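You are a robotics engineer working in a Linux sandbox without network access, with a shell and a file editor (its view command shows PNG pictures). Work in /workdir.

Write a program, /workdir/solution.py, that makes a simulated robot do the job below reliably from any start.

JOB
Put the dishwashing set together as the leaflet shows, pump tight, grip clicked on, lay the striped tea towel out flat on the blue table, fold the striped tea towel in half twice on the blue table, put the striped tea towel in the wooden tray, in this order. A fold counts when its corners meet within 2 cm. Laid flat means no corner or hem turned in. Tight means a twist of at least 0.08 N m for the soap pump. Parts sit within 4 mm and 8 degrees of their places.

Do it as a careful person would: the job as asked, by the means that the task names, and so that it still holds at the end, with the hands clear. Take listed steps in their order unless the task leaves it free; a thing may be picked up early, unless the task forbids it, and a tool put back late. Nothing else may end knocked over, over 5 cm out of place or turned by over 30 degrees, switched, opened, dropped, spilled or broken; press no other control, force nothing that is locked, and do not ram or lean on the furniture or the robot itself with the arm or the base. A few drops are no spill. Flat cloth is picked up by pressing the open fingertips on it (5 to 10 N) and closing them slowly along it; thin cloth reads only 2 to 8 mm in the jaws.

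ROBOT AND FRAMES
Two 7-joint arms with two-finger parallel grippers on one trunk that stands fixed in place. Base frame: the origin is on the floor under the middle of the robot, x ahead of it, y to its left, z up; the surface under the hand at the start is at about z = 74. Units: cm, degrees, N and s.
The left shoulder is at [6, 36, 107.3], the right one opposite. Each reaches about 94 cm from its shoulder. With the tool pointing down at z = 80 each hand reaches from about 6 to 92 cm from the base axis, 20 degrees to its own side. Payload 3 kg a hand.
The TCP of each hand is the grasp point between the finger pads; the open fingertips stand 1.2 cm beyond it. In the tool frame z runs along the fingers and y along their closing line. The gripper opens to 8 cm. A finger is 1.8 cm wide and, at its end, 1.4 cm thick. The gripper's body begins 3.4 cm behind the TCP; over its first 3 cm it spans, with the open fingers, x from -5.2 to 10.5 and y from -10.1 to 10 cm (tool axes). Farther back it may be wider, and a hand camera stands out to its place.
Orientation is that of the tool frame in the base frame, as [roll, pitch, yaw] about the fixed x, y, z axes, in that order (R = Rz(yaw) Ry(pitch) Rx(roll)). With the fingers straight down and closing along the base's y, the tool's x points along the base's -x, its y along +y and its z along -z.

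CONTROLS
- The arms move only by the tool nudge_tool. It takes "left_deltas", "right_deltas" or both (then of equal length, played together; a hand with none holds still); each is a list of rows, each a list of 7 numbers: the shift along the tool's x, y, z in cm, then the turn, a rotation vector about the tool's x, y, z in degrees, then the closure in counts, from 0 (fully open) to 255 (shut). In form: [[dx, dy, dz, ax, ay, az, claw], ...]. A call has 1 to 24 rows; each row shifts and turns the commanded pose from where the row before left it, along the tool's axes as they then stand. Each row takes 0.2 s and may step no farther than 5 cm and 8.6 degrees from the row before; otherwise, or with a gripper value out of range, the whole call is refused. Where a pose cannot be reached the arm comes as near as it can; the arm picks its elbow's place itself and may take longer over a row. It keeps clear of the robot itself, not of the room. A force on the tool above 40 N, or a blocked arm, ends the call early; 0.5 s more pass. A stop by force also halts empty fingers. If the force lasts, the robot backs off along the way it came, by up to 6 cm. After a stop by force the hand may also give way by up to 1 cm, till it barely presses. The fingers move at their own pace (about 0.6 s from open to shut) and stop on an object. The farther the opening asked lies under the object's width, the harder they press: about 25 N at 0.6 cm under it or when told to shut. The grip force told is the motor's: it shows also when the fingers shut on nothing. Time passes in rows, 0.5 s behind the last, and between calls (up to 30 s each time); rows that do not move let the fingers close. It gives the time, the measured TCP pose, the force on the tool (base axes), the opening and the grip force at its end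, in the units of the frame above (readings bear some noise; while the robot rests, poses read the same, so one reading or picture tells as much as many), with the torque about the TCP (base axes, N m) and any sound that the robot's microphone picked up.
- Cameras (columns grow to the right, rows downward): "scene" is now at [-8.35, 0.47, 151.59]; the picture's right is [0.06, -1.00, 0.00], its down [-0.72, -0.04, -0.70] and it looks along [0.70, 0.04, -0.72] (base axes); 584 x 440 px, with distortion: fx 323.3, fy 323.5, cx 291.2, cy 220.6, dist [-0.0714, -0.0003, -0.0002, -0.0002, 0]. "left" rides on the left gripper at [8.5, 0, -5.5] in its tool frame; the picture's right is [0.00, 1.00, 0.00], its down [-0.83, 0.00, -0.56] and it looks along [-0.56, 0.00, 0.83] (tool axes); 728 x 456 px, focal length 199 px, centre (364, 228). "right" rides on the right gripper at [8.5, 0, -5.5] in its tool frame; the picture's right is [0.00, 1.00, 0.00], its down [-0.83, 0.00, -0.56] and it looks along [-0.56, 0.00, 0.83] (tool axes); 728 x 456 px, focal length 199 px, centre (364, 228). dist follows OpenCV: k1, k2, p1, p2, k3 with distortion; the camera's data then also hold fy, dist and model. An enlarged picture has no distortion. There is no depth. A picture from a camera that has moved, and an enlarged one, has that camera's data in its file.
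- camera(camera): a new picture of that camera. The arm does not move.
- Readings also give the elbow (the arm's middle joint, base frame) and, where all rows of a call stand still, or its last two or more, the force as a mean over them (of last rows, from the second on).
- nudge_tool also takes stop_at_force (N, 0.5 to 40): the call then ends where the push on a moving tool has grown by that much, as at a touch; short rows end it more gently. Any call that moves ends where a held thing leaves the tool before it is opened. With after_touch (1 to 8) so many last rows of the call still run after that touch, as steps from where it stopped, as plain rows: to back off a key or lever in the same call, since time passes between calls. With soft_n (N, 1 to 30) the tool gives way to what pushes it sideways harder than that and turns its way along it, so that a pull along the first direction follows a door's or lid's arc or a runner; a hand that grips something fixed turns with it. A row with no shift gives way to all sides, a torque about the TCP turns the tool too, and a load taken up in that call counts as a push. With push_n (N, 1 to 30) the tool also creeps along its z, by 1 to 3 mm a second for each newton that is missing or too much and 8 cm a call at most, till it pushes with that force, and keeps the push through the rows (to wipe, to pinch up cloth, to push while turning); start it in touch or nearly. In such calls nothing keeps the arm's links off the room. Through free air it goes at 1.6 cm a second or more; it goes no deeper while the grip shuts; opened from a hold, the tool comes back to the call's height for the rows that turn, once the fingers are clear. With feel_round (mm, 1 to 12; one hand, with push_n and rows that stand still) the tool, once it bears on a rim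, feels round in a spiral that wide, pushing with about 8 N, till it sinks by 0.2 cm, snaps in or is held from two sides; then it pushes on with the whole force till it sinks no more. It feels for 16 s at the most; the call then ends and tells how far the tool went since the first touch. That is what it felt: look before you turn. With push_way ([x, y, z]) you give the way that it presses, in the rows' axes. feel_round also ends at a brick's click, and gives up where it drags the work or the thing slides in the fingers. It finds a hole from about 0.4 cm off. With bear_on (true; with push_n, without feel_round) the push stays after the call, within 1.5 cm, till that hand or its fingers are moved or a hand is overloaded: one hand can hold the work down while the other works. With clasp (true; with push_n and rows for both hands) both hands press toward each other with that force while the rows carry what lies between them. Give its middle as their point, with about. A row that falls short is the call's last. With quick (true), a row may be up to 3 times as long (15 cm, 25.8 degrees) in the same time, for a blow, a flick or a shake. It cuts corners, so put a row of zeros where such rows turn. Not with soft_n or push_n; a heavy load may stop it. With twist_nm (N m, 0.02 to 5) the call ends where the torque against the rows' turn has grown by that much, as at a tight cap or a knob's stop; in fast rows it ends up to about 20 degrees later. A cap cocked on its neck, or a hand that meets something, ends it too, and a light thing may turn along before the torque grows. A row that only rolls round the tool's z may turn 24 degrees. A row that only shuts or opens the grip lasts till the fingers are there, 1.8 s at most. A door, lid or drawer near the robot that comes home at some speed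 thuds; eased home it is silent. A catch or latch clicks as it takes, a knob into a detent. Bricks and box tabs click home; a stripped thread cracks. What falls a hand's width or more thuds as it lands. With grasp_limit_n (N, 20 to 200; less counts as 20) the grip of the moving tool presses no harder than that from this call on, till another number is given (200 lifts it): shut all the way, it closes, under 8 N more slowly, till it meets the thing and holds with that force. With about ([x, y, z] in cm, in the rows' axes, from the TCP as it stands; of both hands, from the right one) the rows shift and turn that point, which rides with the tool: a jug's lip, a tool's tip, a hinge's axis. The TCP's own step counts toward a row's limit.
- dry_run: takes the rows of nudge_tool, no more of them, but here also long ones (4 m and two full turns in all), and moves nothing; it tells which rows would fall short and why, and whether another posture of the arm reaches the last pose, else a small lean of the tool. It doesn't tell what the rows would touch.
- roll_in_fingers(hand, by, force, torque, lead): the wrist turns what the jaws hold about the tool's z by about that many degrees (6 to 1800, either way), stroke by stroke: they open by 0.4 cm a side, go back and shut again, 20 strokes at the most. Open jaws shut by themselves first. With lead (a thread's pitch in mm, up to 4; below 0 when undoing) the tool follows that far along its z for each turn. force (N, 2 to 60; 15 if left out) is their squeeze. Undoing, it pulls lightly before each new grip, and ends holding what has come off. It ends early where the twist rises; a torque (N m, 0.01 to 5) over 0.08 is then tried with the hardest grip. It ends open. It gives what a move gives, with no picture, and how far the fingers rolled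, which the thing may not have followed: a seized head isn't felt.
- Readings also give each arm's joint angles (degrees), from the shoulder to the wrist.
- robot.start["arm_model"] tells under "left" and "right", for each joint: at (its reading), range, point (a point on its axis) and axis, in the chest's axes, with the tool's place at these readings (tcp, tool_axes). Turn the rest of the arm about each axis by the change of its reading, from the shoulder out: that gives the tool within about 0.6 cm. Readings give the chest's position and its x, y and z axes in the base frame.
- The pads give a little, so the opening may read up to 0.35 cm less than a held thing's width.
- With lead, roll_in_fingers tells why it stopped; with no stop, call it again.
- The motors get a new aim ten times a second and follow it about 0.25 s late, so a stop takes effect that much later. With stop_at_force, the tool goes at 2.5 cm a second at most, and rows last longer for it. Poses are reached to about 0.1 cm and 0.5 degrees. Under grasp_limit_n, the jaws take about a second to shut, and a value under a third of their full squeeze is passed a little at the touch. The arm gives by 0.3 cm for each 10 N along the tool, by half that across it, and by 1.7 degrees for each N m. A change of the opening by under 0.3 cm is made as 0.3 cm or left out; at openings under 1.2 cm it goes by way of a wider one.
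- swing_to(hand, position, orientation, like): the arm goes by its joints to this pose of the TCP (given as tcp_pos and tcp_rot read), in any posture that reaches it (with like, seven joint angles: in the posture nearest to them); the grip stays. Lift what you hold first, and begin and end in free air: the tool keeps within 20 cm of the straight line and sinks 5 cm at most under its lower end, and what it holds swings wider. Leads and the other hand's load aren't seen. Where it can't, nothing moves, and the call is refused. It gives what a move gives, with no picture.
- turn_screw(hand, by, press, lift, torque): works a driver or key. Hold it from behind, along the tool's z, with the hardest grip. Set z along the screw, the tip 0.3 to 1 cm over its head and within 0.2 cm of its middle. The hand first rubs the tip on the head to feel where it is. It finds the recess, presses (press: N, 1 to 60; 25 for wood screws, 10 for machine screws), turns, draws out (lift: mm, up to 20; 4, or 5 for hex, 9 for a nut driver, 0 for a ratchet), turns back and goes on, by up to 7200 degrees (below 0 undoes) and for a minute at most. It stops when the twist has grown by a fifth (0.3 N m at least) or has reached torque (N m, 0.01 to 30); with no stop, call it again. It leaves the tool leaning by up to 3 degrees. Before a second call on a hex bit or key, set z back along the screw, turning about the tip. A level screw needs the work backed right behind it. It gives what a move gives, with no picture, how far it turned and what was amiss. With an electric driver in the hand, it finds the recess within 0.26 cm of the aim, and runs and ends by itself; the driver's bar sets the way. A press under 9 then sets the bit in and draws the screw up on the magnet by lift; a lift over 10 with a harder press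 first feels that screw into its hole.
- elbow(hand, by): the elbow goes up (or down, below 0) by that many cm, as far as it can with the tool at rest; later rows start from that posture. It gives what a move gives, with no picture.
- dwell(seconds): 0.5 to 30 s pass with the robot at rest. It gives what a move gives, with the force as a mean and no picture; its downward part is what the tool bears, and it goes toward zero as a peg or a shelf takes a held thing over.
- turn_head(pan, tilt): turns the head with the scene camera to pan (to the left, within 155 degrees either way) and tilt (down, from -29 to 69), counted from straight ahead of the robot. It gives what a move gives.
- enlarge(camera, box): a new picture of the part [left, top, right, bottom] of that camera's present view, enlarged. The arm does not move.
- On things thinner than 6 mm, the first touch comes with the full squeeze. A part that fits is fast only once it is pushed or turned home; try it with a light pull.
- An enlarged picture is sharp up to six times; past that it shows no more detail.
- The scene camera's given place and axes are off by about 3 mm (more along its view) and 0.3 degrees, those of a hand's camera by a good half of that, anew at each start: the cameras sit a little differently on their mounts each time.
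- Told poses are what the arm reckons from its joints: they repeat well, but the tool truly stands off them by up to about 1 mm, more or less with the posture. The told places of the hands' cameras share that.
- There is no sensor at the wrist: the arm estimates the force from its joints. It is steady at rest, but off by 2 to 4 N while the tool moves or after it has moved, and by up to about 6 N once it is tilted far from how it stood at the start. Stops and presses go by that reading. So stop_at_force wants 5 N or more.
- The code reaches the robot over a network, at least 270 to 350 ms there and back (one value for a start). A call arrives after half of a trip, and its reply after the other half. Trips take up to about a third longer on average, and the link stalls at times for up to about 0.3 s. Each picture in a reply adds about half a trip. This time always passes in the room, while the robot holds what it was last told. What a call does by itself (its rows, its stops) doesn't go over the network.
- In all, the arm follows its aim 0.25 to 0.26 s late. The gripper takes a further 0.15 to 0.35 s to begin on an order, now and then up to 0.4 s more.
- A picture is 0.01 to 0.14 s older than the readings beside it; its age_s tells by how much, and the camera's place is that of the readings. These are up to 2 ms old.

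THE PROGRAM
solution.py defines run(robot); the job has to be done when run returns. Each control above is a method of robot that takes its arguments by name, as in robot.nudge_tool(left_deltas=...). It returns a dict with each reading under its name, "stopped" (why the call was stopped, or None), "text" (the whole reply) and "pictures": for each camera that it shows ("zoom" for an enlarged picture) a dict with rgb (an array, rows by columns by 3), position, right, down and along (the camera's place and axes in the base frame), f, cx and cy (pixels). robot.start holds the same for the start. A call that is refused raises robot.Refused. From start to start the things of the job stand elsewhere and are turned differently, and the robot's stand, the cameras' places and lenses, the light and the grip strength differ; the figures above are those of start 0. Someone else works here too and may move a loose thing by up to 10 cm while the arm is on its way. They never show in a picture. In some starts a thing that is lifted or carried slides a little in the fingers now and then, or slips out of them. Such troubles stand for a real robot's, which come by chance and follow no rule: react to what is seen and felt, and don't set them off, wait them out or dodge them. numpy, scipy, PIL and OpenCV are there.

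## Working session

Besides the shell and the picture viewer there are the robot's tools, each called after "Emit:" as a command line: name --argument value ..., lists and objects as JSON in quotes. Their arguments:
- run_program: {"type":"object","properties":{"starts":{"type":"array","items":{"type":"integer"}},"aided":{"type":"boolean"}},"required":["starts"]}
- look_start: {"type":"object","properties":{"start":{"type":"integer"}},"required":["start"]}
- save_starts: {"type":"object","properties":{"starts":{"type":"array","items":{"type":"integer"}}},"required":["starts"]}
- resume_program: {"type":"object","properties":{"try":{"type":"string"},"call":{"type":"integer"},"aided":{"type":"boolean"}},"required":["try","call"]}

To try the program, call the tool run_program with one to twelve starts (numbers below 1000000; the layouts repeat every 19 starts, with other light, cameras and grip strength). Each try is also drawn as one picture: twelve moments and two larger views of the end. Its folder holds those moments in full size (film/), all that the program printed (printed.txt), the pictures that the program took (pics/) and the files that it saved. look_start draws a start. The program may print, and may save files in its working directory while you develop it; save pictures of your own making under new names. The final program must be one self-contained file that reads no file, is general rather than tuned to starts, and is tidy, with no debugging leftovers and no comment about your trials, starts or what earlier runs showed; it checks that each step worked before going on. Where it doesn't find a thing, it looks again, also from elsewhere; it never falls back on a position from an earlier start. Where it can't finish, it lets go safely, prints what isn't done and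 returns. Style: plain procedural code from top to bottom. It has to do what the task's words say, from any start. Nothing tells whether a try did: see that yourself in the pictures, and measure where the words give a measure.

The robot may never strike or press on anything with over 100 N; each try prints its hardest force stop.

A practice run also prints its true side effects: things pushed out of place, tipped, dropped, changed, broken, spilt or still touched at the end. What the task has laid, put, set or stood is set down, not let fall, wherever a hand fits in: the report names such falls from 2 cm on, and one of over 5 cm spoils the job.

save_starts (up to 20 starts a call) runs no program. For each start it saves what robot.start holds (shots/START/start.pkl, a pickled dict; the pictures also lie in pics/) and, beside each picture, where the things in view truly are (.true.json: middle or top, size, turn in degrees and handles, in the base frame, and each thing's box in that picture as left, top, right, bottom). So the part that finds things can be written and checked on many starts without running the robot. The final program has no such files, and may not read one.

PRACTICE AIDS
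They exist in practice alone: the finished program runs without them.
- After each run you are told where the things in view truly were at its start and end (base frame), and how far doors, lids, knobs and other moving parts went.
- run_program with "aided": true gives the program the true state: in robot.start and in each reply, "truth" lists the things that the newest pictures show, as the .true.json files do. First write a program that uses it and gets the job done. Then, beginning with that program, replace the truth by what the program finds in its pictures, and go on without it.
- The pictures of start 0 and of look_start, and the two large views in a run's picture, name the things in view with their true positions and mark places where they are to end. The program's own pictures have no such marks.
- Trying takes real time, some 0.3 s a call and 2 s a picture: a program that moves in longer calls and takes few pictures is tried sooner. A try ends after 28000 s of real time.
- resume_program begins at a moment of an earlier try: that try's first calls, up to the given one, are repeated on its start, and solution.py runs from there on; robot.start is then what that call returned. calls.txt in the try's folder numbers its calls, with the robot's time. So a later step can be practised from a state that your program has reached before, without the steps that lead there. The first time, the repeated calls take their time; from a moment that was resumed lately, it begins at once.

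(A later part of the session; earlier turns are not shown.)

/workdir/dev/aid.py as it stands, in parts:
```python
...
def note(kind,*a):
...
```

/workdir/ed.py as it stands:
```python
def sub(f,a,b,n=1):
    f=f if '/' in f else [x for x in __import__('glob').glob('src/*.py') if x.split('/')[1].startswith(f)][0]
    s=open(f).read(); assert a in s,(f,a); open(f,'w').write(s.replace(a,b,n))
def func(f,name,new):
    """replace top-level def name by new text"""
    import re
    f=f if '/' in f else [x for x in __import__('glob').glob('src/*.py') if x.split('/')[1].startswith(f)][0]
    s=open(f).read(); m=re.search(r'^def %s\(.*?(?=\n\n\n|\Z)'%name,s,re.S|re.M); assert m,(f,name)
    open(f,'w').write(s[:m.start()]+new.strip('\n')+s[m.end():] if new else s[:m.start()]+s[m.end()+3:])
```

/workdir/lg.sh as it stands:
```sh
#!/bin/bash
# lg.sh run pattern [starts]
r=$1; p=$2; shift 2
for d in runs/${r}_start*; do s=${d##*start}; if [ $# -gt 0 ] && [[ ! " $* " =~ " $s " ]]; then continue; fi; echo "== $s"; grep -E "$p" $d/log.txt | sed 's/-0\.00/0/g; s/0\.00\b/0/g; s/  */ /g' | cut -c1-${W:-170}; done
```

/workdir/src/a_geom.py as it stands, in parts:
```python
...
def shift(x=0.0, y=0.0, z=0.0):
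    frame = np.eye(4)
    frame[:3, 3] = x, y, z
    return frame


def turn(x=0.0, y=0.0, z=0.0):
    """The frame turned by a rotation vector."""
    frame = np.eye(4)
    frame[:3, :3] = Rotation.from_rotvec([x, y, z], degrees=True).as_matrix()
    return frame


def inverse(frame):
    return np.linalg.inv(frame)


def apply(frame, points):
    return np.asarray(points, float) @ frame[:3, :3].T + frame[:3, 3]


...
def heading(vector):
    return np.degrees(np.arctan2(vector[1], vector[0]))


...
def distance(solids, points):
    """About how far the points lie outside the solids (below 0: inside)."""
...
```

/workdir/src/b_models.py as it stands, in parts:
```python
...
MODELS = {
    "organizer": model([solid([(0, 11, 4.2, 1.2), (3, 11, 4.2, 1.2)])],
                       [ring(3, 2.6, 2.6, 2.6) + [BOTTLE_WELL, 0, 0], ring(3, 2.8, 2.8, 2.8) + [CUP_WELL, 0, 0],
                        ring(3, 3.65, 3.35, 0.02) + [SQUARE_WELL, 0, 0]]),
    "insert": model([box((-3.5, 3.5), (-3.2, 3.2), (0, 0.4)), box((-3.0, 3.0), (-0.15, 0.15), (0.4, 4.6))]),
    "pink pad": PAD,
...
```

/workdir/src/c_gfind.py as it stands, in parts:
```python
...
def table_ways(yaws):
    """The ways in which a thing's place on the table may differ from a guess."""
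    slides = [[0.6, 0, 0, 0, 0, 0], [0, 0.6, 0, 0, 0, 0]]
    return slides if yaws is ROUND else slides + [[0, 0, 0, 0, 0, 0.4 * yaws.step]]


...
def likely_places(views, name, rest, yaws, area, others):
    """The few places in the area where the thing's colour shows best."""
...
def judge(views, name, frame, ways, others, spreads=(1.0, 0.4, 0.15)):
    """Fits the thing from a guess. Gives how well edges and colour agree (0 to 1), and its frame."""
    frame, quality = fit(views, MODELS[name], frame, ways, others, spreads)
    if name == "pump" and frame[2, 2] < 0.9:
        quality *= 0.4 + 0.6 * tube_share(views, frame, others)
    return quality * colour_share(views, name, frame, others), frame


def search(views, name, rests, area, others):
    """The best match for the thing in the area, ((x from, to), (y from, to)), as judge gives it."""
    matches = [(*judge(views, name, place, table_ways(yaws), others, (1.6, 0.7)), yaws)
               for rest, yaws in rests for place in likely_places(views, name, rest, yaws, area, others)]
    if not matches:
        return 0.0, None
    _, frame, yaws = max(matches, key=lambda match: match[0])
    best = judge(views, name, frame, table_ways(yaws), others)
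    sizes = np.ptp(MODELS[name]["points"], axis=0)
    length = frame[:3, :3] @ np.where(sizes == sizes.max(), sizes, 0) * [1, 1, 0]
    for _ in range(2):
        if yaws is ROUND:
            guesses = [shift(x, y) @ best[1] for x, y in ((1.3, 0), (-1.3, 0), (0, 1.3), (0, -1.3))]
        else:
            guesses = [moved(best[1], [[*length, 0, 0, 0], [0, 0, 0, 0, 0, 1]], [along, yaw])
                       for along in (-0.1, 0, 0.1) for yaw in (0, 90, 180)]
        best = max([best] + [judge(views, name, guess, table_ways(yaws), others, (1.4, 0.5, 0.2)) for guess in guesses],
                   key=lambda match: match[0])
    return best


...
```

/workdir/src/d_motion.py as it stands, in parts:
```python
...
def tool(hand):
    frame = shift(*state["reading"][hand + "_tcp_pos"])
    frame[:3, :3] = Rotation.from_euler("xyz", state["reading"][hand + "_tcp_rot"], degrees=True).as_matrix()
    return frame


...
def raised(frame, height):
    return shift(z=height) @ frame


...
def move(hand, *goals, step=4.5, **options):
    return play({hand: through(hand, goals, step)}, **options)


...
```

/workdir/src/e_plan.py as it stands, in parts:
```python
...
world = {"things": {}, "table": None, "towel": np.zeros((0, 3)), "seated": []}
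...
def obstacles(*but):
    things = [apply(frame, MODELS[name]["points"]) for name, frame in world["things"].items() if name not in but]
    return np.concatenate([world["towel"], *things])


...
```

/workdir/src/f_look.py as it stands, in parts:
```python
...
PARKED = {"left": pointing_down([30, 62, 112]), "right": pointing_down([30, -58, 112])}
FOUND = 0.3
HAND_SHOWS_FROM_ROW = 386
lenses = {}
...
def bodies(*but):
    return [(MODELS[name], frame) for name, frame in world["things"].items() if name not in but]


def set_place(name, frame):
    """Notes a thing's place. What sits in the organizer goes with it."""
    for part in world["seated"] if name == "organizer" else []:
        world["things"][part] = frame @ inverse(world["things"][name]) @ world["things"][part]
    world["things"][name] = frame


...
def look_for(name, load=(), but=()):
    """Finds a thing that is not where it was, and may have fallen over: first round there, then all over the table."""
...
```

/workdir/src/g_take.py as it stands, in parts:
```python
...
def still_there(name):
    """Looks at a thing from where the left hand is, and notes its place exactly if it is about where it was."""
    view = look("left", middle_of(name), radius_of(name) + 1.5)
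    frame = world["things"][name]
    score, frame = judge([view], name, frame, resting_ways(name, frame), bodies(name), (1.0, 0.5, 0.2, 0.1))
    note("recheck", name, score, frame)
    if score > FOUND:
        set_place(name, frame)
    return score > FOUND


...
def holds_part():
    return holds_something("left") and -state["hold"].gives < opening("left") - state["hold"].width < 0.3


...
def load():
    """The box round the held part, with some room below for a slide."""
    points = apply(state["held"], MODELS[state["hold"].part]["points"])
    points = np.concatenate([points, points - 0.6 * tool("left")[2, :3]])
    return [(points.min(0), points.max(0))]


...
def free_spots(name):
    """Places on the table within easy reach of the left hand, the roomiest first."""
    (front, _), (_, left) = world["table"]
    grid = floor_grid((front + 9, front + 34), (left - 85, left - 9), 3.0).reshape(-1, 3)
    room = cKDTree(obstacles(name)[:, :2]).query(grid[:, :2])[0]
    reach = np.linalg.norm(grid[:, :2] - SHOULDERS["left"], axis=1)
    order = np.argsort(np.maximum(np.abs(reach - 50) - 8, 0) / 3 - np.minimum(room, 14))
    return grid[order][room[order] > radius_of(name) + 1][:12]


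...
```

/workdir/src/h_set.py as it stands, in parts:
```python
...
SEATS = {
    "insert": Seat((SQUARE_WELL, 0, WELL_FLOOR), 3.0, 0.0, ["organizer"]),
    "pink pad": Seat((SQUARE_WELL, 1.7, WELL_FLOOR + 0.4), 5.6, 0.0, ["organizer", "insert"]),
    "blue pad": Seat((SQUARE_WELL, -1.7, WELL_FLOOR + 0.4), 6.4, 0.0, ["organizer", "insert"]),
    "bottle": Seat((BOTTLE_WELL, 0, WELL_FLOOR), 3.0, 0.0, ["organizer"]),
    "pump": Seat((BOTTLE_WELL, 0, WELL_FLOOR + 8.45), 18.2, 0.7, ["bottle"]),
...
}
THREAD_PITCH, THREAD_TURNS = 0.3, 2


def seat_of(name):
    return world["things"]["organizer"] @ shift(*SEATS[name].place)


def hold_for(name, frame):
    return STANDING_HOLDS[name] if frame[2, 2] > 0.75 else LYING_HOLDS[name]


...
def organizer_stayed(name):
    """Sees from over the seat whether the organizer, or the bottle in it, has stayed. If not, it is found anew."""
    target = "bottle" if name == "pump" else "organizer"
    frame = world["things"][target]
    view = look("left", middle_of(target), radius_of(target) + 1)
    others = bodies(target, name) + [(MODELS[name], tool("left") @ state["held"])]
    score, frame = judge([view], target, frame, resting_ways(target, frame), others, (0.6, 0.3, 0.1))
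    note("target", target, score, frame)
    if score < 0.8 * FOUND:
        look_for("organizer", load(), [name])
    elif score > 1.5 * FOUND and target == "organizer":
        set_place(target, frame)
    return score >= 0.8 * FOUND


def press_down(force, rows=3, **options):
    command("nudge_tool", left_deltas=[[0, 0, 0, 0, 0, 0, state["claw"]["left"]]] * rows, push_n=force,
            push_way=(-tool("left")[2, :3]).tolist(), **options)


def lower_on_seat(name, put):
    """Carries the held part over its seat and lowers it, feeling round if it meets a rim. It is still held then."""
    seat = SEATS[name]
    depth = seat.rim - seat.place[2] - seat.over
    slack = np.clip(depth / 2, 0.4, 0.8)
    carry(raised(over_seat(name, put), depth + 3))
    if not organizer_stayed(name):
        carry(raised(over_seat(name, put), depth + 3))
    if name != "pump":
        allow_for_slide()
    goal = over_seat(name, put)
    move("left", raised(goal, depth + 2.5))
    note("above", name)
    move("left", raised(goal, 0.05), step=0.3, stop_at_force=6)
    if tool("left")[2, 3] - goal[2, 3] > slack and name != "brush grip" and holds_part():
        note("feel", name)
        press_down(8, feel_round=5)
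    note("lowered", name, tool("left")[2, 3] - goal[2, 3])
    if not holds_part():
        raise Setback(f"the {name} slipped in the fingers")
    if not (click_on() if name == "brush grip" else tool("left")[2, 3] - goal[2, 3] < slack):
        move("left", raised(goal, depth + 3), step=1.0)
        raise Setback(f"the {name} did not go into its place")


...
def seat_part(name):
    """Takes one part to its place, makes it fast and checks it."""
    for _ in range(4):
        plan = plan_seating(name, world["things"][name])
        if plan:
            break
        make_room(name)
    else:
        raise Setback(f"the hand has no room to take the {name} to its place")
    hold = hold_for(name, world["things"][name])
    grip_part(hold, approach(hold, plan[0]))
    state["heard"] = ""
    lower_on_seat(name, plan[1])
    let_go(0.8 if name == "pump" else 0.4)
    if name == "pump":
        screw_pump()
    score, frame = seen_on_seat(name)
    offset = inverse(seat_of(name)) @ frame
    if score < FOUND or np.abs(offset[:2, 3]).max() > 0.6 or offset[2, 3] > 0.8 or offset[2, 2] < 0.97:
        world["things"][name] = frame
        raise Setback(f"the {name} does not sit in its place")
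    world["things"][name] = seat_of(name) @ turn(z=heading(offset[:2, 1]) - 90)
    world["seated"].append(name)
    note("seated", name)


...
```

Emit:
run_program --starts '[2,14,17,12]' --aided true

```text
start 2: the program ran to its end; ended at 660 s after 284 calls; force stops 0; side effects: none; picture: runs/017_start2/film.png
truly, at the start (base frame, cm): stoneware organizer middle [71.3, 22.2, 75.5], turned -100.0 degrees; drain insert middle [56.0, 12.5, 76.3], turned 54.0 degrees; scouring pad middle [44.9, 31.0, 76.5], turned 121.0 degrees; scouring pad middle [50.7, 25.5, 76.5], turned 86.0 degrees; amber soap bottle middle [59.6, 0.3, 79.1], turned -158.0 degrees; brush cup middle [57.9, 24.8, 75.4], turned 114.0 degrees; dish soap cake middle [67.6, -0.1, 74.6], turned 73.0 degrees; pot brush head middle [45.4, 13.6, 76.3], turned 118.0 degrees; soap pump middle [43.0, 43.6, 76.2], turned 127.0 degrees; pot brush grip middle [49.9, 4.2, 75.8], turned 2.0 degrees; striped tea towel middle [67.2, -18.9, 76.6], its own corners [[68.8, -17.4, 74.6], [80.2, -15.6, 76.6], [68.4, -12.4, 76.0], [52.2, -23.0, 74.4]], 17% lying open; blue table top [69.9, -5.0, 74.0], turned -90.0 degrees; tray top [60.0, -42.0, 74.5], turned -90.0 degrees; pump stand middle [57.5, 34.0, 78.2], turned -90.0 degrees; leaflet middle [89.1, 27.2, 87.3], turned -89.0 degrees; wooden tray middle [60.0, -42.0, 75.1], turned -90.0 degrees
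truly, at the end (base frame, cm): stoneware organizer middle [71.2, 22.0, 75.5], turned -103.0 degrees; drain insert middle [69.8, 15.7, 77.3], turned 77.0 degrees; scouring pad middle [68.2, 16.3, 77.9], turned 78.0 degrees; scouring pad middle [71.4, 15.5, 77.9], turned 77.0 degrees; amber soap bottle middle [72.9, 29.4, 80.1], turned 29.0 degrees; brush cup middle [71.6, 23.2, 76.4], turned 102.0 degrees; dish soap cake middle [71.6, 23.1, 76.0], turned 11.0 degrees; pot brush head middle [71.7, 23.2, 78.9], turned 46.0 degrees; soap pump middle [72.0, 29.5, 82.4], turned -94.0 degrees; pot brush grip middle [71.7, 23.2, 82.1], turned -51.0 degrees; striped tea towel middle [67.2, -18.9, 76.6], its own corners [[68.8, -17.4, 74.6], [80.2, -15.6, 76.6], [68.4, -12.4, 76.0], [52.2, -23.0, 74.4]], 17% lying open; blue table top [69.9, -5.0, 74.0], turned -90.0 degrees; tray top [60.0, -42.0, 74.5], turned -90.0 degrees

start 14: the program ran to its end; ended at 606 s after 283 calls; force stops 0; side effects: none; picture: runs/017_start14/film.png
truly, at the start (base frame, cm): stoneware organizer middle [56.1, 29.3, 75.5], turned -90.0 degrees; drain insert middle [45.8, 24.2, 76.3], turned -170.0 degrees; scouring pad middle [36.7, 44.7, 76.5], turned -20.0 degrees; scouring pad middle [28.7, 37.6, 76.5], turned 82.0 degrees; amber soap bottle middle [42.7, 34.2, 79.1], turned -108.0 degrees; brush cup middle [32.9, 21.5, 75.4], turned -67.0 degrees; dish soap cake middle [53.9, 11.6, 74.6], turned -135.0 degrees; pot brush head middle [35.9, 5.1, 76.3], turned 169.0 degrees; soap pump middle [50.8, 52.6, 76.5], turned 174.0 degrees; pot brush grip middle [35.8, 38.2, 75.8], turned -178.0 degrees; striped tea towel middle [48.9, -5.9, 76.4], its own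 corners [[52.1, -7.8, 74.1], [61.3, -0.6, 76.2], [48.1, -2.8, 80.3], [37.9, -16.8, 74.1]], 18% lying open; blue table top [54.9, 5.0, 74.0], turned -90.0 degrees; tray top [45.0, -32.0, 74.5], turned -90.0 degrees; pump stand middle [51.1, 47.4, 78.2], turned -61.0 degrees; leaflet middle [72.8, 25.4, 87.3], turned -93.0 degrees; wooden tray middle [45.0, -32.0, 75.1], turned -90.0 degrees
truly, at the end (base frame, cm): stoneware organizer middle [55.8, 29.4, 75.5], turned -90.0 degrees; drain insert middle [55.7, 23.1, 77.3], turned 90.0 degrees; scouring pad middle [54.1, 23.1, 77.9], turned -91.0 degrees; scouring pad middle [57.8, 23.1, 77.9], turned -91.0 degrees; amber soap bottle middle [56.0, 37.1, 80.1], turned -64.0 degrees; brush cup middle [55.9, 30.8, 76.4], turned -175.0 degrees; dish soap cake middle [55.9, 30.6, 76.0], turned -126.0 degrees; pot brush head middle [55.9, 30.6, 78.9], turned 130.0 degrees; soap pump middle [55.2, 36.9, 82.4], turned -76.0 degrees; pot brush grip middle [55.9, 30.6, 82.1], turned 173.0 degrees; striped tea towel middle [48.9, -5.9, 76.4], its own corners [[52.1, -7.8, 74.1], [61.3, -0.6, 76.2], [48.1, -2.8, 80.3], [37.9, -16.8, 74.1]], 18% lying open; blue table top [54.9, 5.0, 74.0], turned -90.0 degrees; tray top [45.0, -32.0, 74.5], turned -90.0 degrees; pump stand middle [51.1, 47.4, 78.2], turned -61.0 degrees

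start 17: the program ran to its end; ended at 537 s after 252 calls; force stops 0; side effects: none; picture: runs/017_start17/film.png
truly, at the start (base frame, cm): stoneware organizer middle [57.6, 33.3, 75.5], turned -98.0 degrees; drain insert middle [49.2, 13.5, 76.3], turned 77.0 degrees; scouring pad middle [38.2, 11.5, 76.5], turned 115.0 degrees; scouring pad middle [33.7, 26.5, 76.5], turned 155.0 degrees; amber soap bottle middle [45.9, 24.8, 79.1], turned -103.0 degrees; brush cup middle [28.3, 17.5, 75.4], turned 65.0 degrees; dish soap cake middle [38.2, -0.8, 74.6], turned -77.0 degrees; pot brush head middle [59.8, 14.9, 76.3], turned 82.0 degrees; soap pump middle [47.3, 40.7, 76.3], turned 126.0 degrees; pot brush grip middle [37.0, 19.3, 75.8], turned -72.0 degrees; striped tea towel middle [55.8, -10.2, 76.4], its own corners [[59.5, -12.6, 74.1], [69.9, -7.2, 75.4], [59.7, -3.7, 77.6], [46.7, -16.6, 77.6]], 19% lying open; blue table top [54.9, 0.0, 74.0], turned -90.0 degrees; tray top [45.0, -37.0, 74.5], turned -90.0 degrees; pump stand middle [42.4, 39.1, 78.2], turned -89.0 degrees; wooden tray middle [45.0, -37.0, 75.1], turned -90.0 degrees; leaflet middle [74.9, 31.0, 87.3], turned -90.0 degrees
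truly, at the end (base frame, cm): stoneware organizer middle [57.7, 33.2, 75.5], turned -98.0 degrees; drain insert middle [56.7, 27.0, 77.3], turned -99.0 degrees; scouring pad middle [54.9, 27.3, 77.9], turned -98.0 degrees; scouring pad middle [58.2, 26.8, 77.9], turned 82.0 degrees; amber soap bottle middle [58.8, 40.7, 80.1], turned -63.0 degrees; brush cup middle [57.8, 34.5, 76.4], turned -23.0 degrees; dish soap cake middle [57.9, 34.5, 76.0], turned -125.0 degrees; pot brush head middle [58.0, 34.5, 78.9], turned -37.0 degrees; soap pump middle [57.9, 40.7, 82.4], turned -89.0 degrees; pot brush grip middle [58.0, 34.5, 82.1], turned -51.0 degrees; striped tea towel middle [55.8, -10.2, 76.4], its own corners [[59.5, -12.6, 74.1], [69.9, -7.2, 75.4], [59.7, -3.7, 77.6], [46.7, -16.6, 77.6]], 19% lying open; blue table top [54.9, 0.0, 74.0], turned -90.0 degrees; tray top [45.0, -37.0, 74.5], turned -90.0 degrees; pump stand middle [42.4, 39.1, 78.2], turned -89.0 degrees

start 12: the program ran to its end; ended at 573 s after 298 calls; force stops 0; side effects: none; picture: runs/017_start12/film.png
truly, at the start (base frame, cm): stoneware organizer middle [61.8, 16.5, 75.5], turned -86.0 degrees; drain insert middle [49.4, 4.1, 76.3], turned 112.0 degrees; scouring pad middle [36.9, 23.6, 76.5], turned 180.0 degrees; scouring pad middle [46.5, 34.2, 76.5], turned 15.0 degrees; amber soap bottle middle [36.7, 36.8, 79.1], turned -87.0 degrees; brush cup middle [38.5, 10.1, 75.4], turned 123.0 degrees; dish soap cake middle [51.0, -6.7, 74.6], turned 5.0 degrees; pot brush head middle [43.2, -5.6, 76.3], turned -116.0 degrees; soap pump middle [53.3, 32.8, 76.2], turned 96.0 degrees; pot brush grip middle [58.4, -4.3, 75.8], turned 50.0 degrees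; striped tea towel middle [51.1, -22.5, 76.5], its own corners [[53.2, -21.4, 75.0], [64.2, -19.7, 76.9], [46.2, -19.4, 77.3], [41.8, -35.2, 74.5]], 19% lying open; blue table top [59.9, -15.0, 74.0], turned -90.0 degrees; tray top [50.0, -52.0, 74.5], turned -90.0 degrees; leaflet middle [78.6, 3.2, 87.3], turned -90.0 degrees; pump stand middle [47.7, 24.6, 78.2], turned -86.0 degrees
truly, at the end (base frame, cm): stoneware organizer middle [61.9, 16.1, 75.5], turned -87.0 degrees; drain insert middle [62.2, 9.6, 77.3], turned 93.0 degrees; scouring pad middle [60.6, 9.6, 77.9], turned -87.0 degrees; scouring pad middle [63.9, 9.8, 77.9], turned 92.0 degrees; amber soap bottle middle [36.7, 36.8, 79.1], turned -87.0 degrees; brush cup middle [39.3, 11.0, 75.4], turned 115.0 degrees; dish soap cake middle [51.0, -6.7, 74.6], turned 5.0 degrees; pot brush head middle [43.2, -5.6, 76.3], turned -116.0 degrees; soap pump middle [48.0, 4.7, 76.2], turned 96.0 degrees; pot brush grip middle [58.4, -4.3, 75.8], turned 50.0 degrees; striped tea towel middle [51.1, -22.5, 76.5], its own corners [[53.2, -21.4, 75.0], [64.2, -19.7, 76.9], [46.2, -19.4, 77.3], [41.8, -35.2, 74.5]], 19% lying open; blue table top [59.9, -15.0, 74.0], turned -90.0 degrees; tray top [50.0, -52.0, 74.5], turned -90.0 degrees; knurled thumb nut middle [41.0, 79.0, 74.8], turned -90.0 degrees; wooden tray middle [50.0, -52.0, 75.1], turned -90.0 degrees; post cap middle [53.0, 67.0, 75.1], turned -90.0 degrees
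```

```bash
cd /workdir && W=150 ./lg.sh 017 'SETBACK|GAVE|seated|aside|twist|!' 
```

```text
== 12
 111.5 seated insert [6.40 -0.14 3.30] yaw 180 tilt 0 F [1.7, 1.6, -0.5] 
 144.6 seated pink pad [6.40 1.67 3.90] yaw 179 tilt 0 F [0.4, 0.2, 1.7] 
 144.6 aside blue pad 2.5 [37 24 79 -2 15 0] [48 5 74] 0
 186.0 ! nudge_tool stopped in row 1 (left hand): the held thing left the tool; the commanded pose is now the measured one []
 208.6 seated blue pad [6.42 -1.64 3.90] yaw 0 tilt 0 F [0.1, 0.5, -1.1] 
 213.7 SETBACK the bottle is not where it was
 217.0 aside bottle 4.8 [48 23 80 -90 75 -0] [48 5 74] -60
 229.0 SETBACK the bottle is not where it was
 240.9 SETBACK the bottle is not where it was
 244.3 aside pump 3.6 [55 34 76 -127 3 -3] [48 5 74] 0
 276.8 aside cup 5.2 [38 10 77 -80 -0 -0] [39 11 74] 0
 308.3 aside cup 5.2 [39 10 77 -80 -0 -0] [39 11 74] 0
 336.1 aside cup 5.2 [39 11 77 -80 -0 -0] [39 11 74] 0
 362.9 SETBACK the hand has no room to take the bottle to its place
 362.9 aside cup 5.2 [39 10 77 -80 -0 -0] [39 11 74] 0
 381.9 SETBACK the cup slipped in the fingers
 385.9 aside cup 5.2 [39 11 77 -80 0 -0] [39 11 74] 0
 409.9 aside cup 5.2 [39 10 77 -80 -0 -0] [39 11 74] 0
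 437.9 aside cup 5.2 [39 11 77 -80 -0 -0] [39 11 74] 0
 454.5 ! nudge_tool stopped in row 3 (left hand): the held thing left the tool; the commanded pose is now the measured one []
 454.5 SETBACK the cup slipped in the fingers
 458.6 aside cup 5.2 [39 11 77 -80 -0 0] [39 11 74] 0
 482.6 aside cup 5.2 [39 11 77 -80 -0 -0] [39 11 74] 0
 510.8 aside cup 5.2 [39 11 77 -80 -0 -0] [39 11 74] 0
 538.4 aside cup 5.2 [39 11 77 -80 -0 -0] [39 11 74] 0
 566.1 SETBACK the hand has no room to take the bottle to its place
 566.1 GAVE UP the bottle could not be put in its place
== 14
 33.1 aside insert 0.3 [46 24 79 11 45 0] [43 16 74] 0
 139.1 seated insert [6.30 -0.10 3.30] yaw 180 tilt 0 F [-1.1, 1.7, 1.0] 
 179.4 seated pink pad [6.30 2.00 3.90] yaw -1 tilt 0 F [-0.4, 1.5, 1.5] 
 222.4 seated blue pad [6.30 -1.70 3.90] yaw -1 tilt 0 F [-0.4, 0.8, 1.5] 
 249.7 seated bottle [-7.60 0 6.10] yaw -8 tilt 0 F [-1.1, 0.8, 1.7] 
 249.7 aside pump 0.46 [55 55 77 24 18 -4] [34 55 74] -60
 449.0 ! nudge_tool stopped in row 3 (left hand): the torque grew by the amount asked; the commanded pose is now the measured one []
 449.0 twist stopped in row 3 (left hand): the torque grew by the amount asked; the commanded pose is now the measured one
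 453.4 seated pump [-7.50 -0.60 8.40] yaw 14 tilt 0 F [-0.4, -0.5, 0.9] 
 470.0 ! nudge_tool stopped in row 7 (left hand): the held thing left the tool; the commanded pose is now the measured one ['heard: thud']
 470.0 SETBACK the left hand was stopped on its way: stopped in row 7 (left hand): the held thing left the tool; the commanded pose is now the measure
 509.3 seated cup [-1.40 0.10 2.40] yaw -85 tilt 0 F [-1.2, 0.5, 1.7] 
 538.1 seated cake [-1.30 0.20 2.00] yaw -36 tilt 0 F [-0.6, 0.1, 1.5] 
 567.5 seated brush head [-1.30 0.20 4.90] yaw 219 tilt 0 F [0.0, 1.3, 1.1] 
 594.1 ! nudge_tool ['heard: snap']
 600.7 seated brush grip [-1.20 0.10 8.10] yaw 263 tilt 0 F [0.3, 0.3, 0.4] 
== 17
 99.4 seated insert [6.38 -0.11 3.30] yaw -1 tilt 0 F [0.3, 0.0, -3.1] 
 141.4 seated pink pad [6.27 1.39 3.90] yaw 180 tilt 0 F [-0.7, -0.3, -2.0] 
 179.4 seated blue pad [6.32 -1.84 3.90] yaw 0 tilt 0 F [-0.8, -2.5, -0.3] 
 207.4 seated bottle [-7.68 0.03 6.10] yaw 16 tilt 0 F [0.4, 0.0, 0.1] 
 207.4 aside pump 0.46 [50 37 77 -56 15 -24] [49 8 74] 0
 403.7 ! nudge_tool stopped in row 2 (left hand): the torque grew by the amount asked; the commanded pose is now the measured one []
 403.7 twist stopped in row 2 (left hand): the torque grew by the amount asked; the commanded pose is now the measured one
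 408.0 seated pump [-7.47 -0.75 8.40] yaw 9 tilt 0 F [1.1, -2.7, -0.8] 
 439.8 seated cup [-1.40 -0.10 2.40] yaw 75 tilt 0 F [0.3, -2.1, -3.2] 
 468.6 seated cake [-1.30 -0.08 2.00] yaw -27 tilt 0 F [-0.4, -1.2, -0.9] 
 501.1 seated brush head [-1.29 -0.18 4.90] yaw 61 tilt 0 F [-0.6, -2.8, -1.2] 
 525.4 ! nudge_tool ['heard: snap']
 531.8 seated brush grip [-1.33 0.12 8.10] yaw 47 tilt 0 F [2.3, -2.0, -1.5] 
== 2
 97.2 seated insert [6.49 0.03 3.30] yaw 179 tilt 0 F [1.7, 0.2, -1.1] 
 132.6 seated pink pad [6.41 1.64 3.90] yaw 180 tilt 0 F [0.7, 0.4, -0.8] 
 168.4 seated blue pad [6.30 -1.73 3.90] yaw 180 tilt 0 F [0.4, 0.1, -1.4] 
 216.4 seated bottle [-7.47 -0.08 6.10] yaw -22 tilt 0 F [1.9, 0.6, -1.4] 
 273.8 SETBACK the pump did not go into its place
 342.9 SETBACK the pump did not go into its place
 524.6 ! nudge_tool stopped in row 2 (left hand): the torque grew by the amount asked; the commanded pose is now the measured one []
 524.6 twist stopped in row 2 (left hand): the torque grew by the amount asked; the commanded pose is now the measured one
 529.0 seated pump [-7.49 -0.91 8.40] yaw 9 tilt 0 F [1.2, 1.1, 0.5] 
 561.1 seated cup [-1.26 0.12 2.40] yaw 207 tilt 0 F [1.3, 0.3, 0.2] 
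 591.1 seated cake [-1.16 0.14 2.00] yaw 114 tilt 0 F [2.9, 1.6, 1.0] 
 621.2 seated brush head [-1.26 0.12 4.90] yaw 149 tilt 0 F [0.6, 1.2, -0.5] 
 645.9 ! nudge_tool ['heard: snap']
 652.4 seated brush grip [-1.28 0.22 8.10] yaw 52 tilt 0 F [2.6, 0.4, 0.0] 
```

```bash
cd /workdir && sed -n '/seated blue pad/,/aside cup/p' runs/017_start12/log.txt | cut -c1-160; grep -E "find bottle" runs/017_start12/log.txt | head -3; echo; sed -n '/seated bottle/,/seated pump/p' runs/017_start2/log.txt | cut -c1-170; echo;  sed -n '/seated pump/,/seated cup/p' runs/017_start14/log.txt | cut -c1-170
```

```text
 208.6 seated blue pad [6.42 -1.64 3.90] yaw 0 tilt 0 F [0.1, 0.5, -1.1] 
 208.6 plan bottle 3.43 [37 37 81 -30 15 0] [62 24 82 -57 15 -0]
 213.7 recheck bottle 0.29 e[-0.16 0.06 -0.04]
 213.7 SETBACK the bottle is not where it was
 213.7 recheck bottle 0.29 e[-0.13 0.02 -0.03]
 217.0 find bottle 0.47 e[-10.66 -13.31 -3.33]
 217.0 plan bottle 3.60 [48 5 81 -80 -0 -0] [62 24 82 -57 -0 -0]
 217.0 plan bottle 3.60 [48 5 81 -80 -0 -0] [62 24 82 -57 -0 -0]
 217.0 plan bottle 3.60 [48 5 81 -80 -0 -0] [62 24 82 -57 -0 -0]
 217.0 plan bottle 3.60 [48 5 81 -80 -0 -0] [62 24 82 -57 -0 -0]
 217.0 aside bottle 4.8 [48 23 80 -90 75 -0] [48 5 74] -60
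 229.0 recheck bottle 0.09 e[-3.31 11.19 -12.14]
 229.0 SETBACK the bottle is not where it was
 229.0 recheck bottle 0.08 e[-3.33 11.19 -12.19]
 235.2 find bottle 0.46 e[0.05 0.06 0.02]
 235.2 plan bottle 3.43 [37 37 81 -30 15 0] [62 24 82 -57 15 -0]
 240.9 recheck bottle 0.26 e[-0.13 0.04 -0.03]
 240.9 SETBACK the bottle is not where it was
 240.9 recheck bottle 0.29 e[-0.13 0.05 -0.03]
 244.3 find bottle 0.45 e[-10.69 -10.33 -3.32]
 244.3 aside pump 3.6 [55 34 76 -127 3 -3] [48 5 74] 0
 253.3 recheck pump 0.47 e[-0.05 0.08 -0.06] tilt102/102
 260.2 grip pump 3.46 20.0 q [-2 28 3 137 -16 14 -111]
 276.8 find pump 0.64 e[-0.04 -0.06 -0.02] tilt102/102
 276.8 aside cup 5.2 [38 10 77 -80 -0 -0] [39 11 74] 0
  35.2 find bottle 0.50 e[-0.03 0.09 0.00]
 217.0 find bottle 0.47 e[-10.66 -13.31 -3.33]
 235.2 find bottle 0.46 e[0.05 0.06 0.02]

 216.4 seated bottle [-7.47 -0.08 6.10] yaw -22 tilt 0 F [1.9, 0.6, -1.4] 
 216.4 plan pump 2.48 [44 46 76 80 47 5] [73 30 85 -50 -55 -0]
 226.0 recheck pump 0.55 e[-0.07 -0.10 -0.07] tilt102/102
 233.0 grip pump 3.46 33.8 q [-19 30 -9 134 53 60 9]
 242.9 target bottle 0.51 e[0.09 -0.00 -0.13]
 244.8 above pump [-8.36 0.64 19.50] yaw 224 tilt 1 F [3.7, 3.2, 1.1] 
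 253.5 feel pump [-8.53 0.49 10.20] yaw 225 tilt 1 F [3.2, 2.3, 1.7] stopped in row 10 (left hand): the force on the to
 270.9 lowered pump 1.24 [-8.15 0.17 10.20] yaw 225 tilt 1 F [4.2, 1.7, 10.1] 
 273.8 SETBACK the pump did not go into its place
 291.5 recheck pump 0.62 e[-0.15 -0.09 -0.03] tilt102/102
 291.5 plan pump 2.34 [44 46 76 80 47 7] [73 30 85 -50 -55 -0]
 295.3 recheck pump 0.60 e[-0.15 -0.10 -0.02] tilt102/102
 302.2 grip pump 3.46 34.1 q [-35 29 6 136 49 54 11]
 312.4 target bottle 0.48 e[0.11 0.08 -0.16]
 314.1 above pump [-8.53 0.49 19.50] yaw 227 tilt 0 F [3.1, 1.9, 0.4] 
 322.6 feel pump [-8.53 0.49 10.20] yaw 227 tilt 1 F [2.6, 1.4, 2.8] stopped in row 10 (left hand): the force on the to
 340.0 lowered pump 1.25 [-8.15 0.17 10.30] yaw 227 tilt 1 F [4.3, 1.4, 8.7] 
 342.9 SETBACK the pump did not go into its place
 360.4 recheck pump 0.62 e[-0.12 -0.10 -0.01] tilt102/102
 360.4 plan pump 2.38 [44 46 76 88 47 -7] [73 30 85 -50 -55 -0]
 364.6 recheck pump 0.59 e[-0.10 -0.08 -0.07] tilt102/102
 371.9 grip pump 3.49 33.8 q [-44 32 16 132 30 56 32]
 382.4 target bottle 0.47 e[0.07 0.04 -0.10]
 384.1 above pump [-8.33 0.54 19.60] yaw 213 tilt 1 F [3.0, 1.8, 1.1] 
 392.8 lowered pump 0.06 [-8.33 0.54 9.10] yaw 214 tilt 1 F [2.9, 1.7, 0.2] 
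 399.7 verify pump 0.48 e[-0.09 0.00 -0.03] off [0.09 -0.17 0.58] lean 0.50 1
 417.0 turned 180 [72.94 29.53 85.88 -160.10 0.20 -0.00] [-0.17, 0.02, 0.11]
 437.8 turned 360 [72.93 29.56 85.69 -160.20 0.10 -0.10] [-0.37, -0.11, 0.09]
 458.9 turned 540 [72.97 29.55 85.57 -160.10 0.00 -0.20] [-0.1, -0.19, 0.12]
 479.6 turned 720 [73.03 29.57 85.28 -160.20 0.40 -0.20] [-0.11, 0.09, 0.03]
 500.6 turned 900 [73.02 29.51 85.28 -160.50 0.50 0.10] [0.05, 0.2, 0.16]
 517.4 turned 921.8998602843344 [72.95 29.60 85.27 -2.20 -0.60 -0.20] [0.15, -0.03, 0.08]
 524.6    ! nudge_tool stopped in row 2 (left hand): the torque grew by the amount asked; the commanded pose is now the measured one []
 524.6 twist stopped in row 2 (left hand): the torque grew by the amount asked; the commanded pose is now the measured one
 529.0 verify pump 0.53 e[-0.08 -0.00 -0.06] off [0.16 -0.28 0.01] lean 0.46 8
 529.0 seated pump [-7.49 -0.91 8.40] yaw 9 tilt 0 F [1.2, 1.1, 0.5] 

 453.4 seated pump [-7.50 -0.60 8.40] yaw 14 tilt 0 F [-0.4, -0.5, 0.9] 
 453.4 plan cup 2.31 [33 21 77 -60 12 -0] [56 31 78 -130 12 -0]
 459.5 recheck cup 0.55 e[0.05 0.04 -0.04]
 466.2 grip cup 5.1 38.5 q [-104 -16 143 163 18 16 -40]
 470.0    ! nudge_tool stopped in row 7 (left hand): the held thing left the tool; the commanded pose is now the measured one ['heard: thud']
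 470.0 SETBACK the left hand was stopped on its way: stopped in row 7 (left hand): the held thing left the tool; the commanded pose is now the measured one
 473.9 recheck cup 0.01 e[-0.66 4.81 -0.21]
 477.9 find cup 0.73 e[-0.02 -0.02 -0.06]
 477.9 plan cup 2.22 [33 24 77 -40 12 0] [56 31 78 -130 12 -0]
 484.0 recheck cup 0.56 e[0.02 -0.01 -0.05]
 490.8 grip cup 5.02 37.6 q [-106 -16 140 163 29 19 -35]
 497.3 target organizer 0.40 e[0.01 0.08 0.00] y-0.6
 497.3 held cup w 4.96 kin e[0.10 -0.00 -0.52] 0.28 0.36 slide -0.70
 499.6 above cup [-1.30 0.00 6.40] yaw -85 tilt 1 F [-0.1, -0.1, 0.4] 
 503.6 lowered cup 0.34 [-1.40 0.10 2.50] yaw -85 tilt 0 F [0.1, 0.6, 2.5] stopped in row 14 (left hand): the force on the to
 509.3 verify cup 0.59 e[0.07 0.06 -0.23] off [0.13 0.12 0.18] lean 0.62 1
 509.3 seated cup [-1.40 0.10 2.40] yaw -85 tilt 0 F [-1.2, 0.5, 1.7] 
```

```bash
cd /workdir && W=170 ./lg.sh 017 'pink pad|target' 14 17 | grep -v "find" | awk '/== /{n=0} n++<13'; cat start0/pics/000_scene.json | head -c 600
```

```text
== 14
 108.8 target organizer 0.73 e[0.03 0.08 0] y0.3
 139.1 plan pink pad 2.06 [29 38 78 -7 30 0] [58 23 79 -180 30 -0]
 145.2 recheck pink pad 0.87 e[-0.07 -0.02 -0.04] y0.3
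 156.6 grip pink pad 3.55 17.5 q [-9 8 6 165 -10 37 -1]
 165.4 target organizer 0.50 e[-0.03 0 -0.02] y-0.5
 165.4 held pink pad w 3.55 kin e[-0.17 0.06 -0.13] y0.5 0.35 0.42 slide -0.65
 167.5 above pink pad [6.30 1.80 10.70] yaw -1 tilt 0 F [0.8, 0.4, 1.0] 
 172.9 lowered pink pad 0.01 [6.40 2.00 3.90] yaw -1 tilt 0 F [0.2, 0.8, 2.3] 
 179.4 verify pink pad 0.66 e[0.09 0.05 -0.08] y0.4 off [0.48 0.06 0.08] lean 0.70 2
 179.4 seated pink pad [6.30 2.00 3.90] yaw -1 tilt 0 F [-0.4, 1.5, 1.5] 
 207.3 target organizer 0.62 e[-0.10 0.03 -0.03] y-0.5
 237.5 target organizer 0.62 e[-0.04 0.03 0] y-0.4
== 17
 87.8 target organizer 0.31 e[-0.10 0.12 -0.03] y-0.0
 99.4 plan pink pad 1.37 [34 27 78 -115 30 -0] [58 27 79 -188 30 -0]
 109.1 recheck pink pad 0.89 e[-0.03 -0.05 -0.02] y0.3
 120.6 grip pink pad 3.55 17.6 q [18 9 7 163 -78 32 -15]
 126.6 target organizer 0.52 e[-0.14 -0.07 -0.08] y-0.2
 126.6 held pink pad w 3.55 kin e[-0.02 0.05 -0.06] y-0.4 0.37 0.37 slide 0.19
 128.9 above pink pad [6.34 1.60 10.60] yaw 180 tilt 0 F [1.1, -0.6, -1.3] 
 135.0 lowered pink pad 0.06 [6.27 1.39 3.90] yaw 180 tilt 0 F [0.5, -1.3, 0.1] stopped in row 23 (left hand): the force on the to
 141.4 verify pink pad 0.78 e[0.01 -0.01 -0.05] y-0.1 off [-0.11 0.09 0.05] lean 0.73 5
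 141.4 seated pink pad [6.27 1.39 3.90] yaw 180 tilt 0 F [-0.7, -0.3, -2.0] 
 164.6 target organizer 0.60 e[0.07 0.08 0] y-0.2
 195.6 target organizer 0.67 e[0.03 0.06 0] y-0.1
{"position": [-8.35, 0.47, 151.59], "right": [0.0577, -0.9983, 0.0], "down": [-0.7158, -0.0414, -0.6971], "along": [0.696, 0.0402, -0.7169], "f": 323.3, "cx": 291.2, "cy": 220.6, "fy": 323.5, "dist": [-0.0714, -0.0003, -0.0002, -0.0002, 0], "model": "radial", "age_s": 0.076}
```

```bash
cd /workdir && python - <<'E'
from ed import *
sub('c_gfind','''def search(views, name, rests, area, others):
    """The best match for the thing in the area, ((x from, to), (y from, to)), as judge gives it."""
    matches = [(*judge(views, name, place, table_ways(yaws), others, (1.6, 0.7)), yaws)
               for rest, yaws in rests for place in likely_places(views, name, rest, yaws, area, others)]
''','''def overlaps(name, frame, others):
    """Whether the thing would reach into one of the other bodies."""
    points = apply(frame, MODELS[name]["points"])
    return any((distance(shape["solids"], apply(inverse(place), points)) < -0.25).mean() > 0.02 for shape, place in others)


def search(views, name, rests, area, others):
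    """The best match for the thing in the area, ((x from, to), (y from, to)), as judge gives it."""
    matches = [(*judge(views, name, place, table_ways(yaws), others, (1.6, 0.7)), yaws)
               for rest, yaws in rests for place in likely_places(views, name, rest, yaws, area, others)]
    matches = [match for match in matches if not overlaps(name, match[1], others)]
''')
sub('g_','''    if score > FOUND:
        set_place(name, frame)
    return score > FOUND
''','''    if score > CONFIRMED:
        set_place(name, frame)
    return score > CONFIRMED
''')
sub('f_look','FOUND = 0.3\n','FOUND, CONFIRMED = 0.3, 0.21\n')
sub('g_','room = cKDTree(obstacles(name)[:, :2])','room = cKDTree(obstacles()[:, :2])')
sub('h_','''def seat_of(name):
    return world["things"]["organizer"] @ shift(*SEATS[name].place)
''','''def seat_of(name):
    """Where the part belongs: in line with the part that takes it, which has some play in the organizer."""
    seat = world["things"]["organizer"] @ shift(*SEATS[name].place)
    if name in TAKEN_BY:
        seat[:2, 3] = world["things"][TAKEN_BY[name]][:2, 3]
    return seat
''')
sub('h_','THREAD_PITCH, THREAD_TURNS','TAKEN_BY = {"pump": "bottle", "cake": "cup", "brush head": "cup", "brush grip": "brush head"}\nTHREAD_PITCH, THREAD_TURNS')
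sub('h_','''    if score < 0.8 * FOUND:
        look_for("organizer", load(), [name])
    elif score > 1.5 * FOUND and target == "organizer":
        set_place(target, frame)
    return score >= 0.8 * FOUND
''','''    if score < CONFIRMED:
        look_for("organizer", load(), [name])
    elif score > 1.4 * FOUND:
        set_place(target, frame)
    return score >= CONFIRMED
''')
sub('h_','''    move("left", raised(goal, 0.05), step=0.3, stop_at_force=6)
    if tool("left")[2, 3] - goal[2, 3] > slack and name != "brush grip" and holds_part():
        note("feel", name)
        press_down(8, feel_round=5)
''','''    move("left", raised(goal, 0.05), step=0.3, stop_at_force=6)
    for x, y in [] if name == "brush grip" else TRIES_ROUND_A_RIM:
        height = tool("left")[2, 3] - goal[2, 3]
        if height < slack or not holds_part():
            break
        note("feel", name)
        move("left", raised(tool("left"), 0.7), shift(x, y, height + 0.7) @ goal)
        move("left", shift(x, y, 0.05) @ goal, step=0.3, stop_at_force=6)
''')
sub('h_','lowers it, feeling round if it meets a rim.','lowers it, trying again to the sides if it meets a rim.')
sub('h_','THREAD_PITCH, THREAD_TURNS','TRIES_ROUND_A_RIM = [radius * turn(z=angle)[:2, 0] for radius in (0.28, 0.55) for angle in (0, 180, 60, 240, 120, 300)]\nTHREAD_PITCH, THREAD_TURNS')
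sub('h_','''    world["things"][name] = seat_of(name) @ turn(z=heading(offset[:2, 1]) - 90)
''','''    world["things"][name] = seat_of(name) @ shift(*np.clip(offset[:2, 3], -0.25, 0.25)) @ turn(z=heading(offset[:2, 1]) - 90)
''')
E
ls runs/007_start7/pics runs/006_start*/pics | head -40; cat runs/007_start7/printed.txt | cut -c1-220
```

```text
runs/006_start14/pics:
000_left.json
000_left.png
000_right.json
000_right.png
000_scene.json
000_scene.png
017_left.json
017_left.png
023_left.json
023_left.png
025_scene.json
025_scene.png
033_right.json
033_right.png

runs/006_start4/pics:
000_left.json
000_left.png
000_right.json
000_right.png
000_scene.json
000_scene.png
017_left.json
017_left.png
023_left.json
023_left.png
025_scene.json
025_scene.png
033_right.json
033_right.png

runs/006_start7/pics:
000_left.json
000_left.png
000_right.json
000_right.png
000_scene.json
000_scene.png
017_left.json
 0.0 81.8 [[52.8, -5.5, 74.9], [63.9, -2.9, 75.5], [50.9, -1.2, 78.5], [42.2, -15.3, 74.8]] 0.16 8.0 8.0
hang 41.0 128.0 [[43.4, -3.9, 97.2], [55.8, -13.1, 96.0], [49.6, -7.6, 117.4], [41.3, -18.4, 118.9]] 0.1 8.0 0.51
tail 50.6 81.6 [[40.6, -15.3, 74.5], [55.3, -19.2, 74.1], [48.7, -30.1, 74.5], [40.8, -44.8, 74.1]] 0.28 8.0 4.99
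hang2 68.7 114.9 [[44.6, -21.9, 95.4], [46.4, -22.9, 103.5], [48.7, -29.6, 75.4], [43.1, -25.9, 74.1]] 0.1 0.2 4.99
tail2 73.9 88.5 [[44.4, 0.4, 74.2], [47.3, 1.7, 77.5], [47.7, -29.0, 74.2], [42.2, -27.3, 74.1]] 0.29 0.2 4.99
STOPPED stopped in row 10 (right hand): the force on the tool passed its limit at 41 N (the readings are from after the stop); the commanded pose is now the measured one
diag 87.9 106.4 [[55.2, -16.6, 98.1], [58.3, -3.0, 93.0], [65.2, -35.3, 86.1], [57.5, -51.8, 96.6]] 0.22 0.2 0.23
STOPPED stopped in row 2 (left hand): the force on the tool passed its limit at 44 N (the readings are from after the stop); the commanded pose is now the measured one
STOPPED stopped in row 12 (left hand): the force on the tool passed its limit at 42 N (the readings are from after the stop); the commanded pose is now the measured one
laid 98.9 82.4 [[35.1, -14.0, 75.4], [45.4, -1.1, 74.1], [56.1, -33.8, 74.1], [35.2, -38.0, 74.1]] 0.41 0.2 5.03
edge 121.5 108.3 [[66.8, -8.5, 89.4], [66.0, -10.2, 97.2], [64.1, -43.9, 104.5], [56.2, -39.0, 81.5]] 0.16 0.2 0.2
free 134.7 77.4 [[48.8, -0.2, 74.2], [45.9, -11.9, 74.2], [37.9, -47.9, 76.6], [58.8, -40.1, 74.1]] 0.63 4.99 4.99
```

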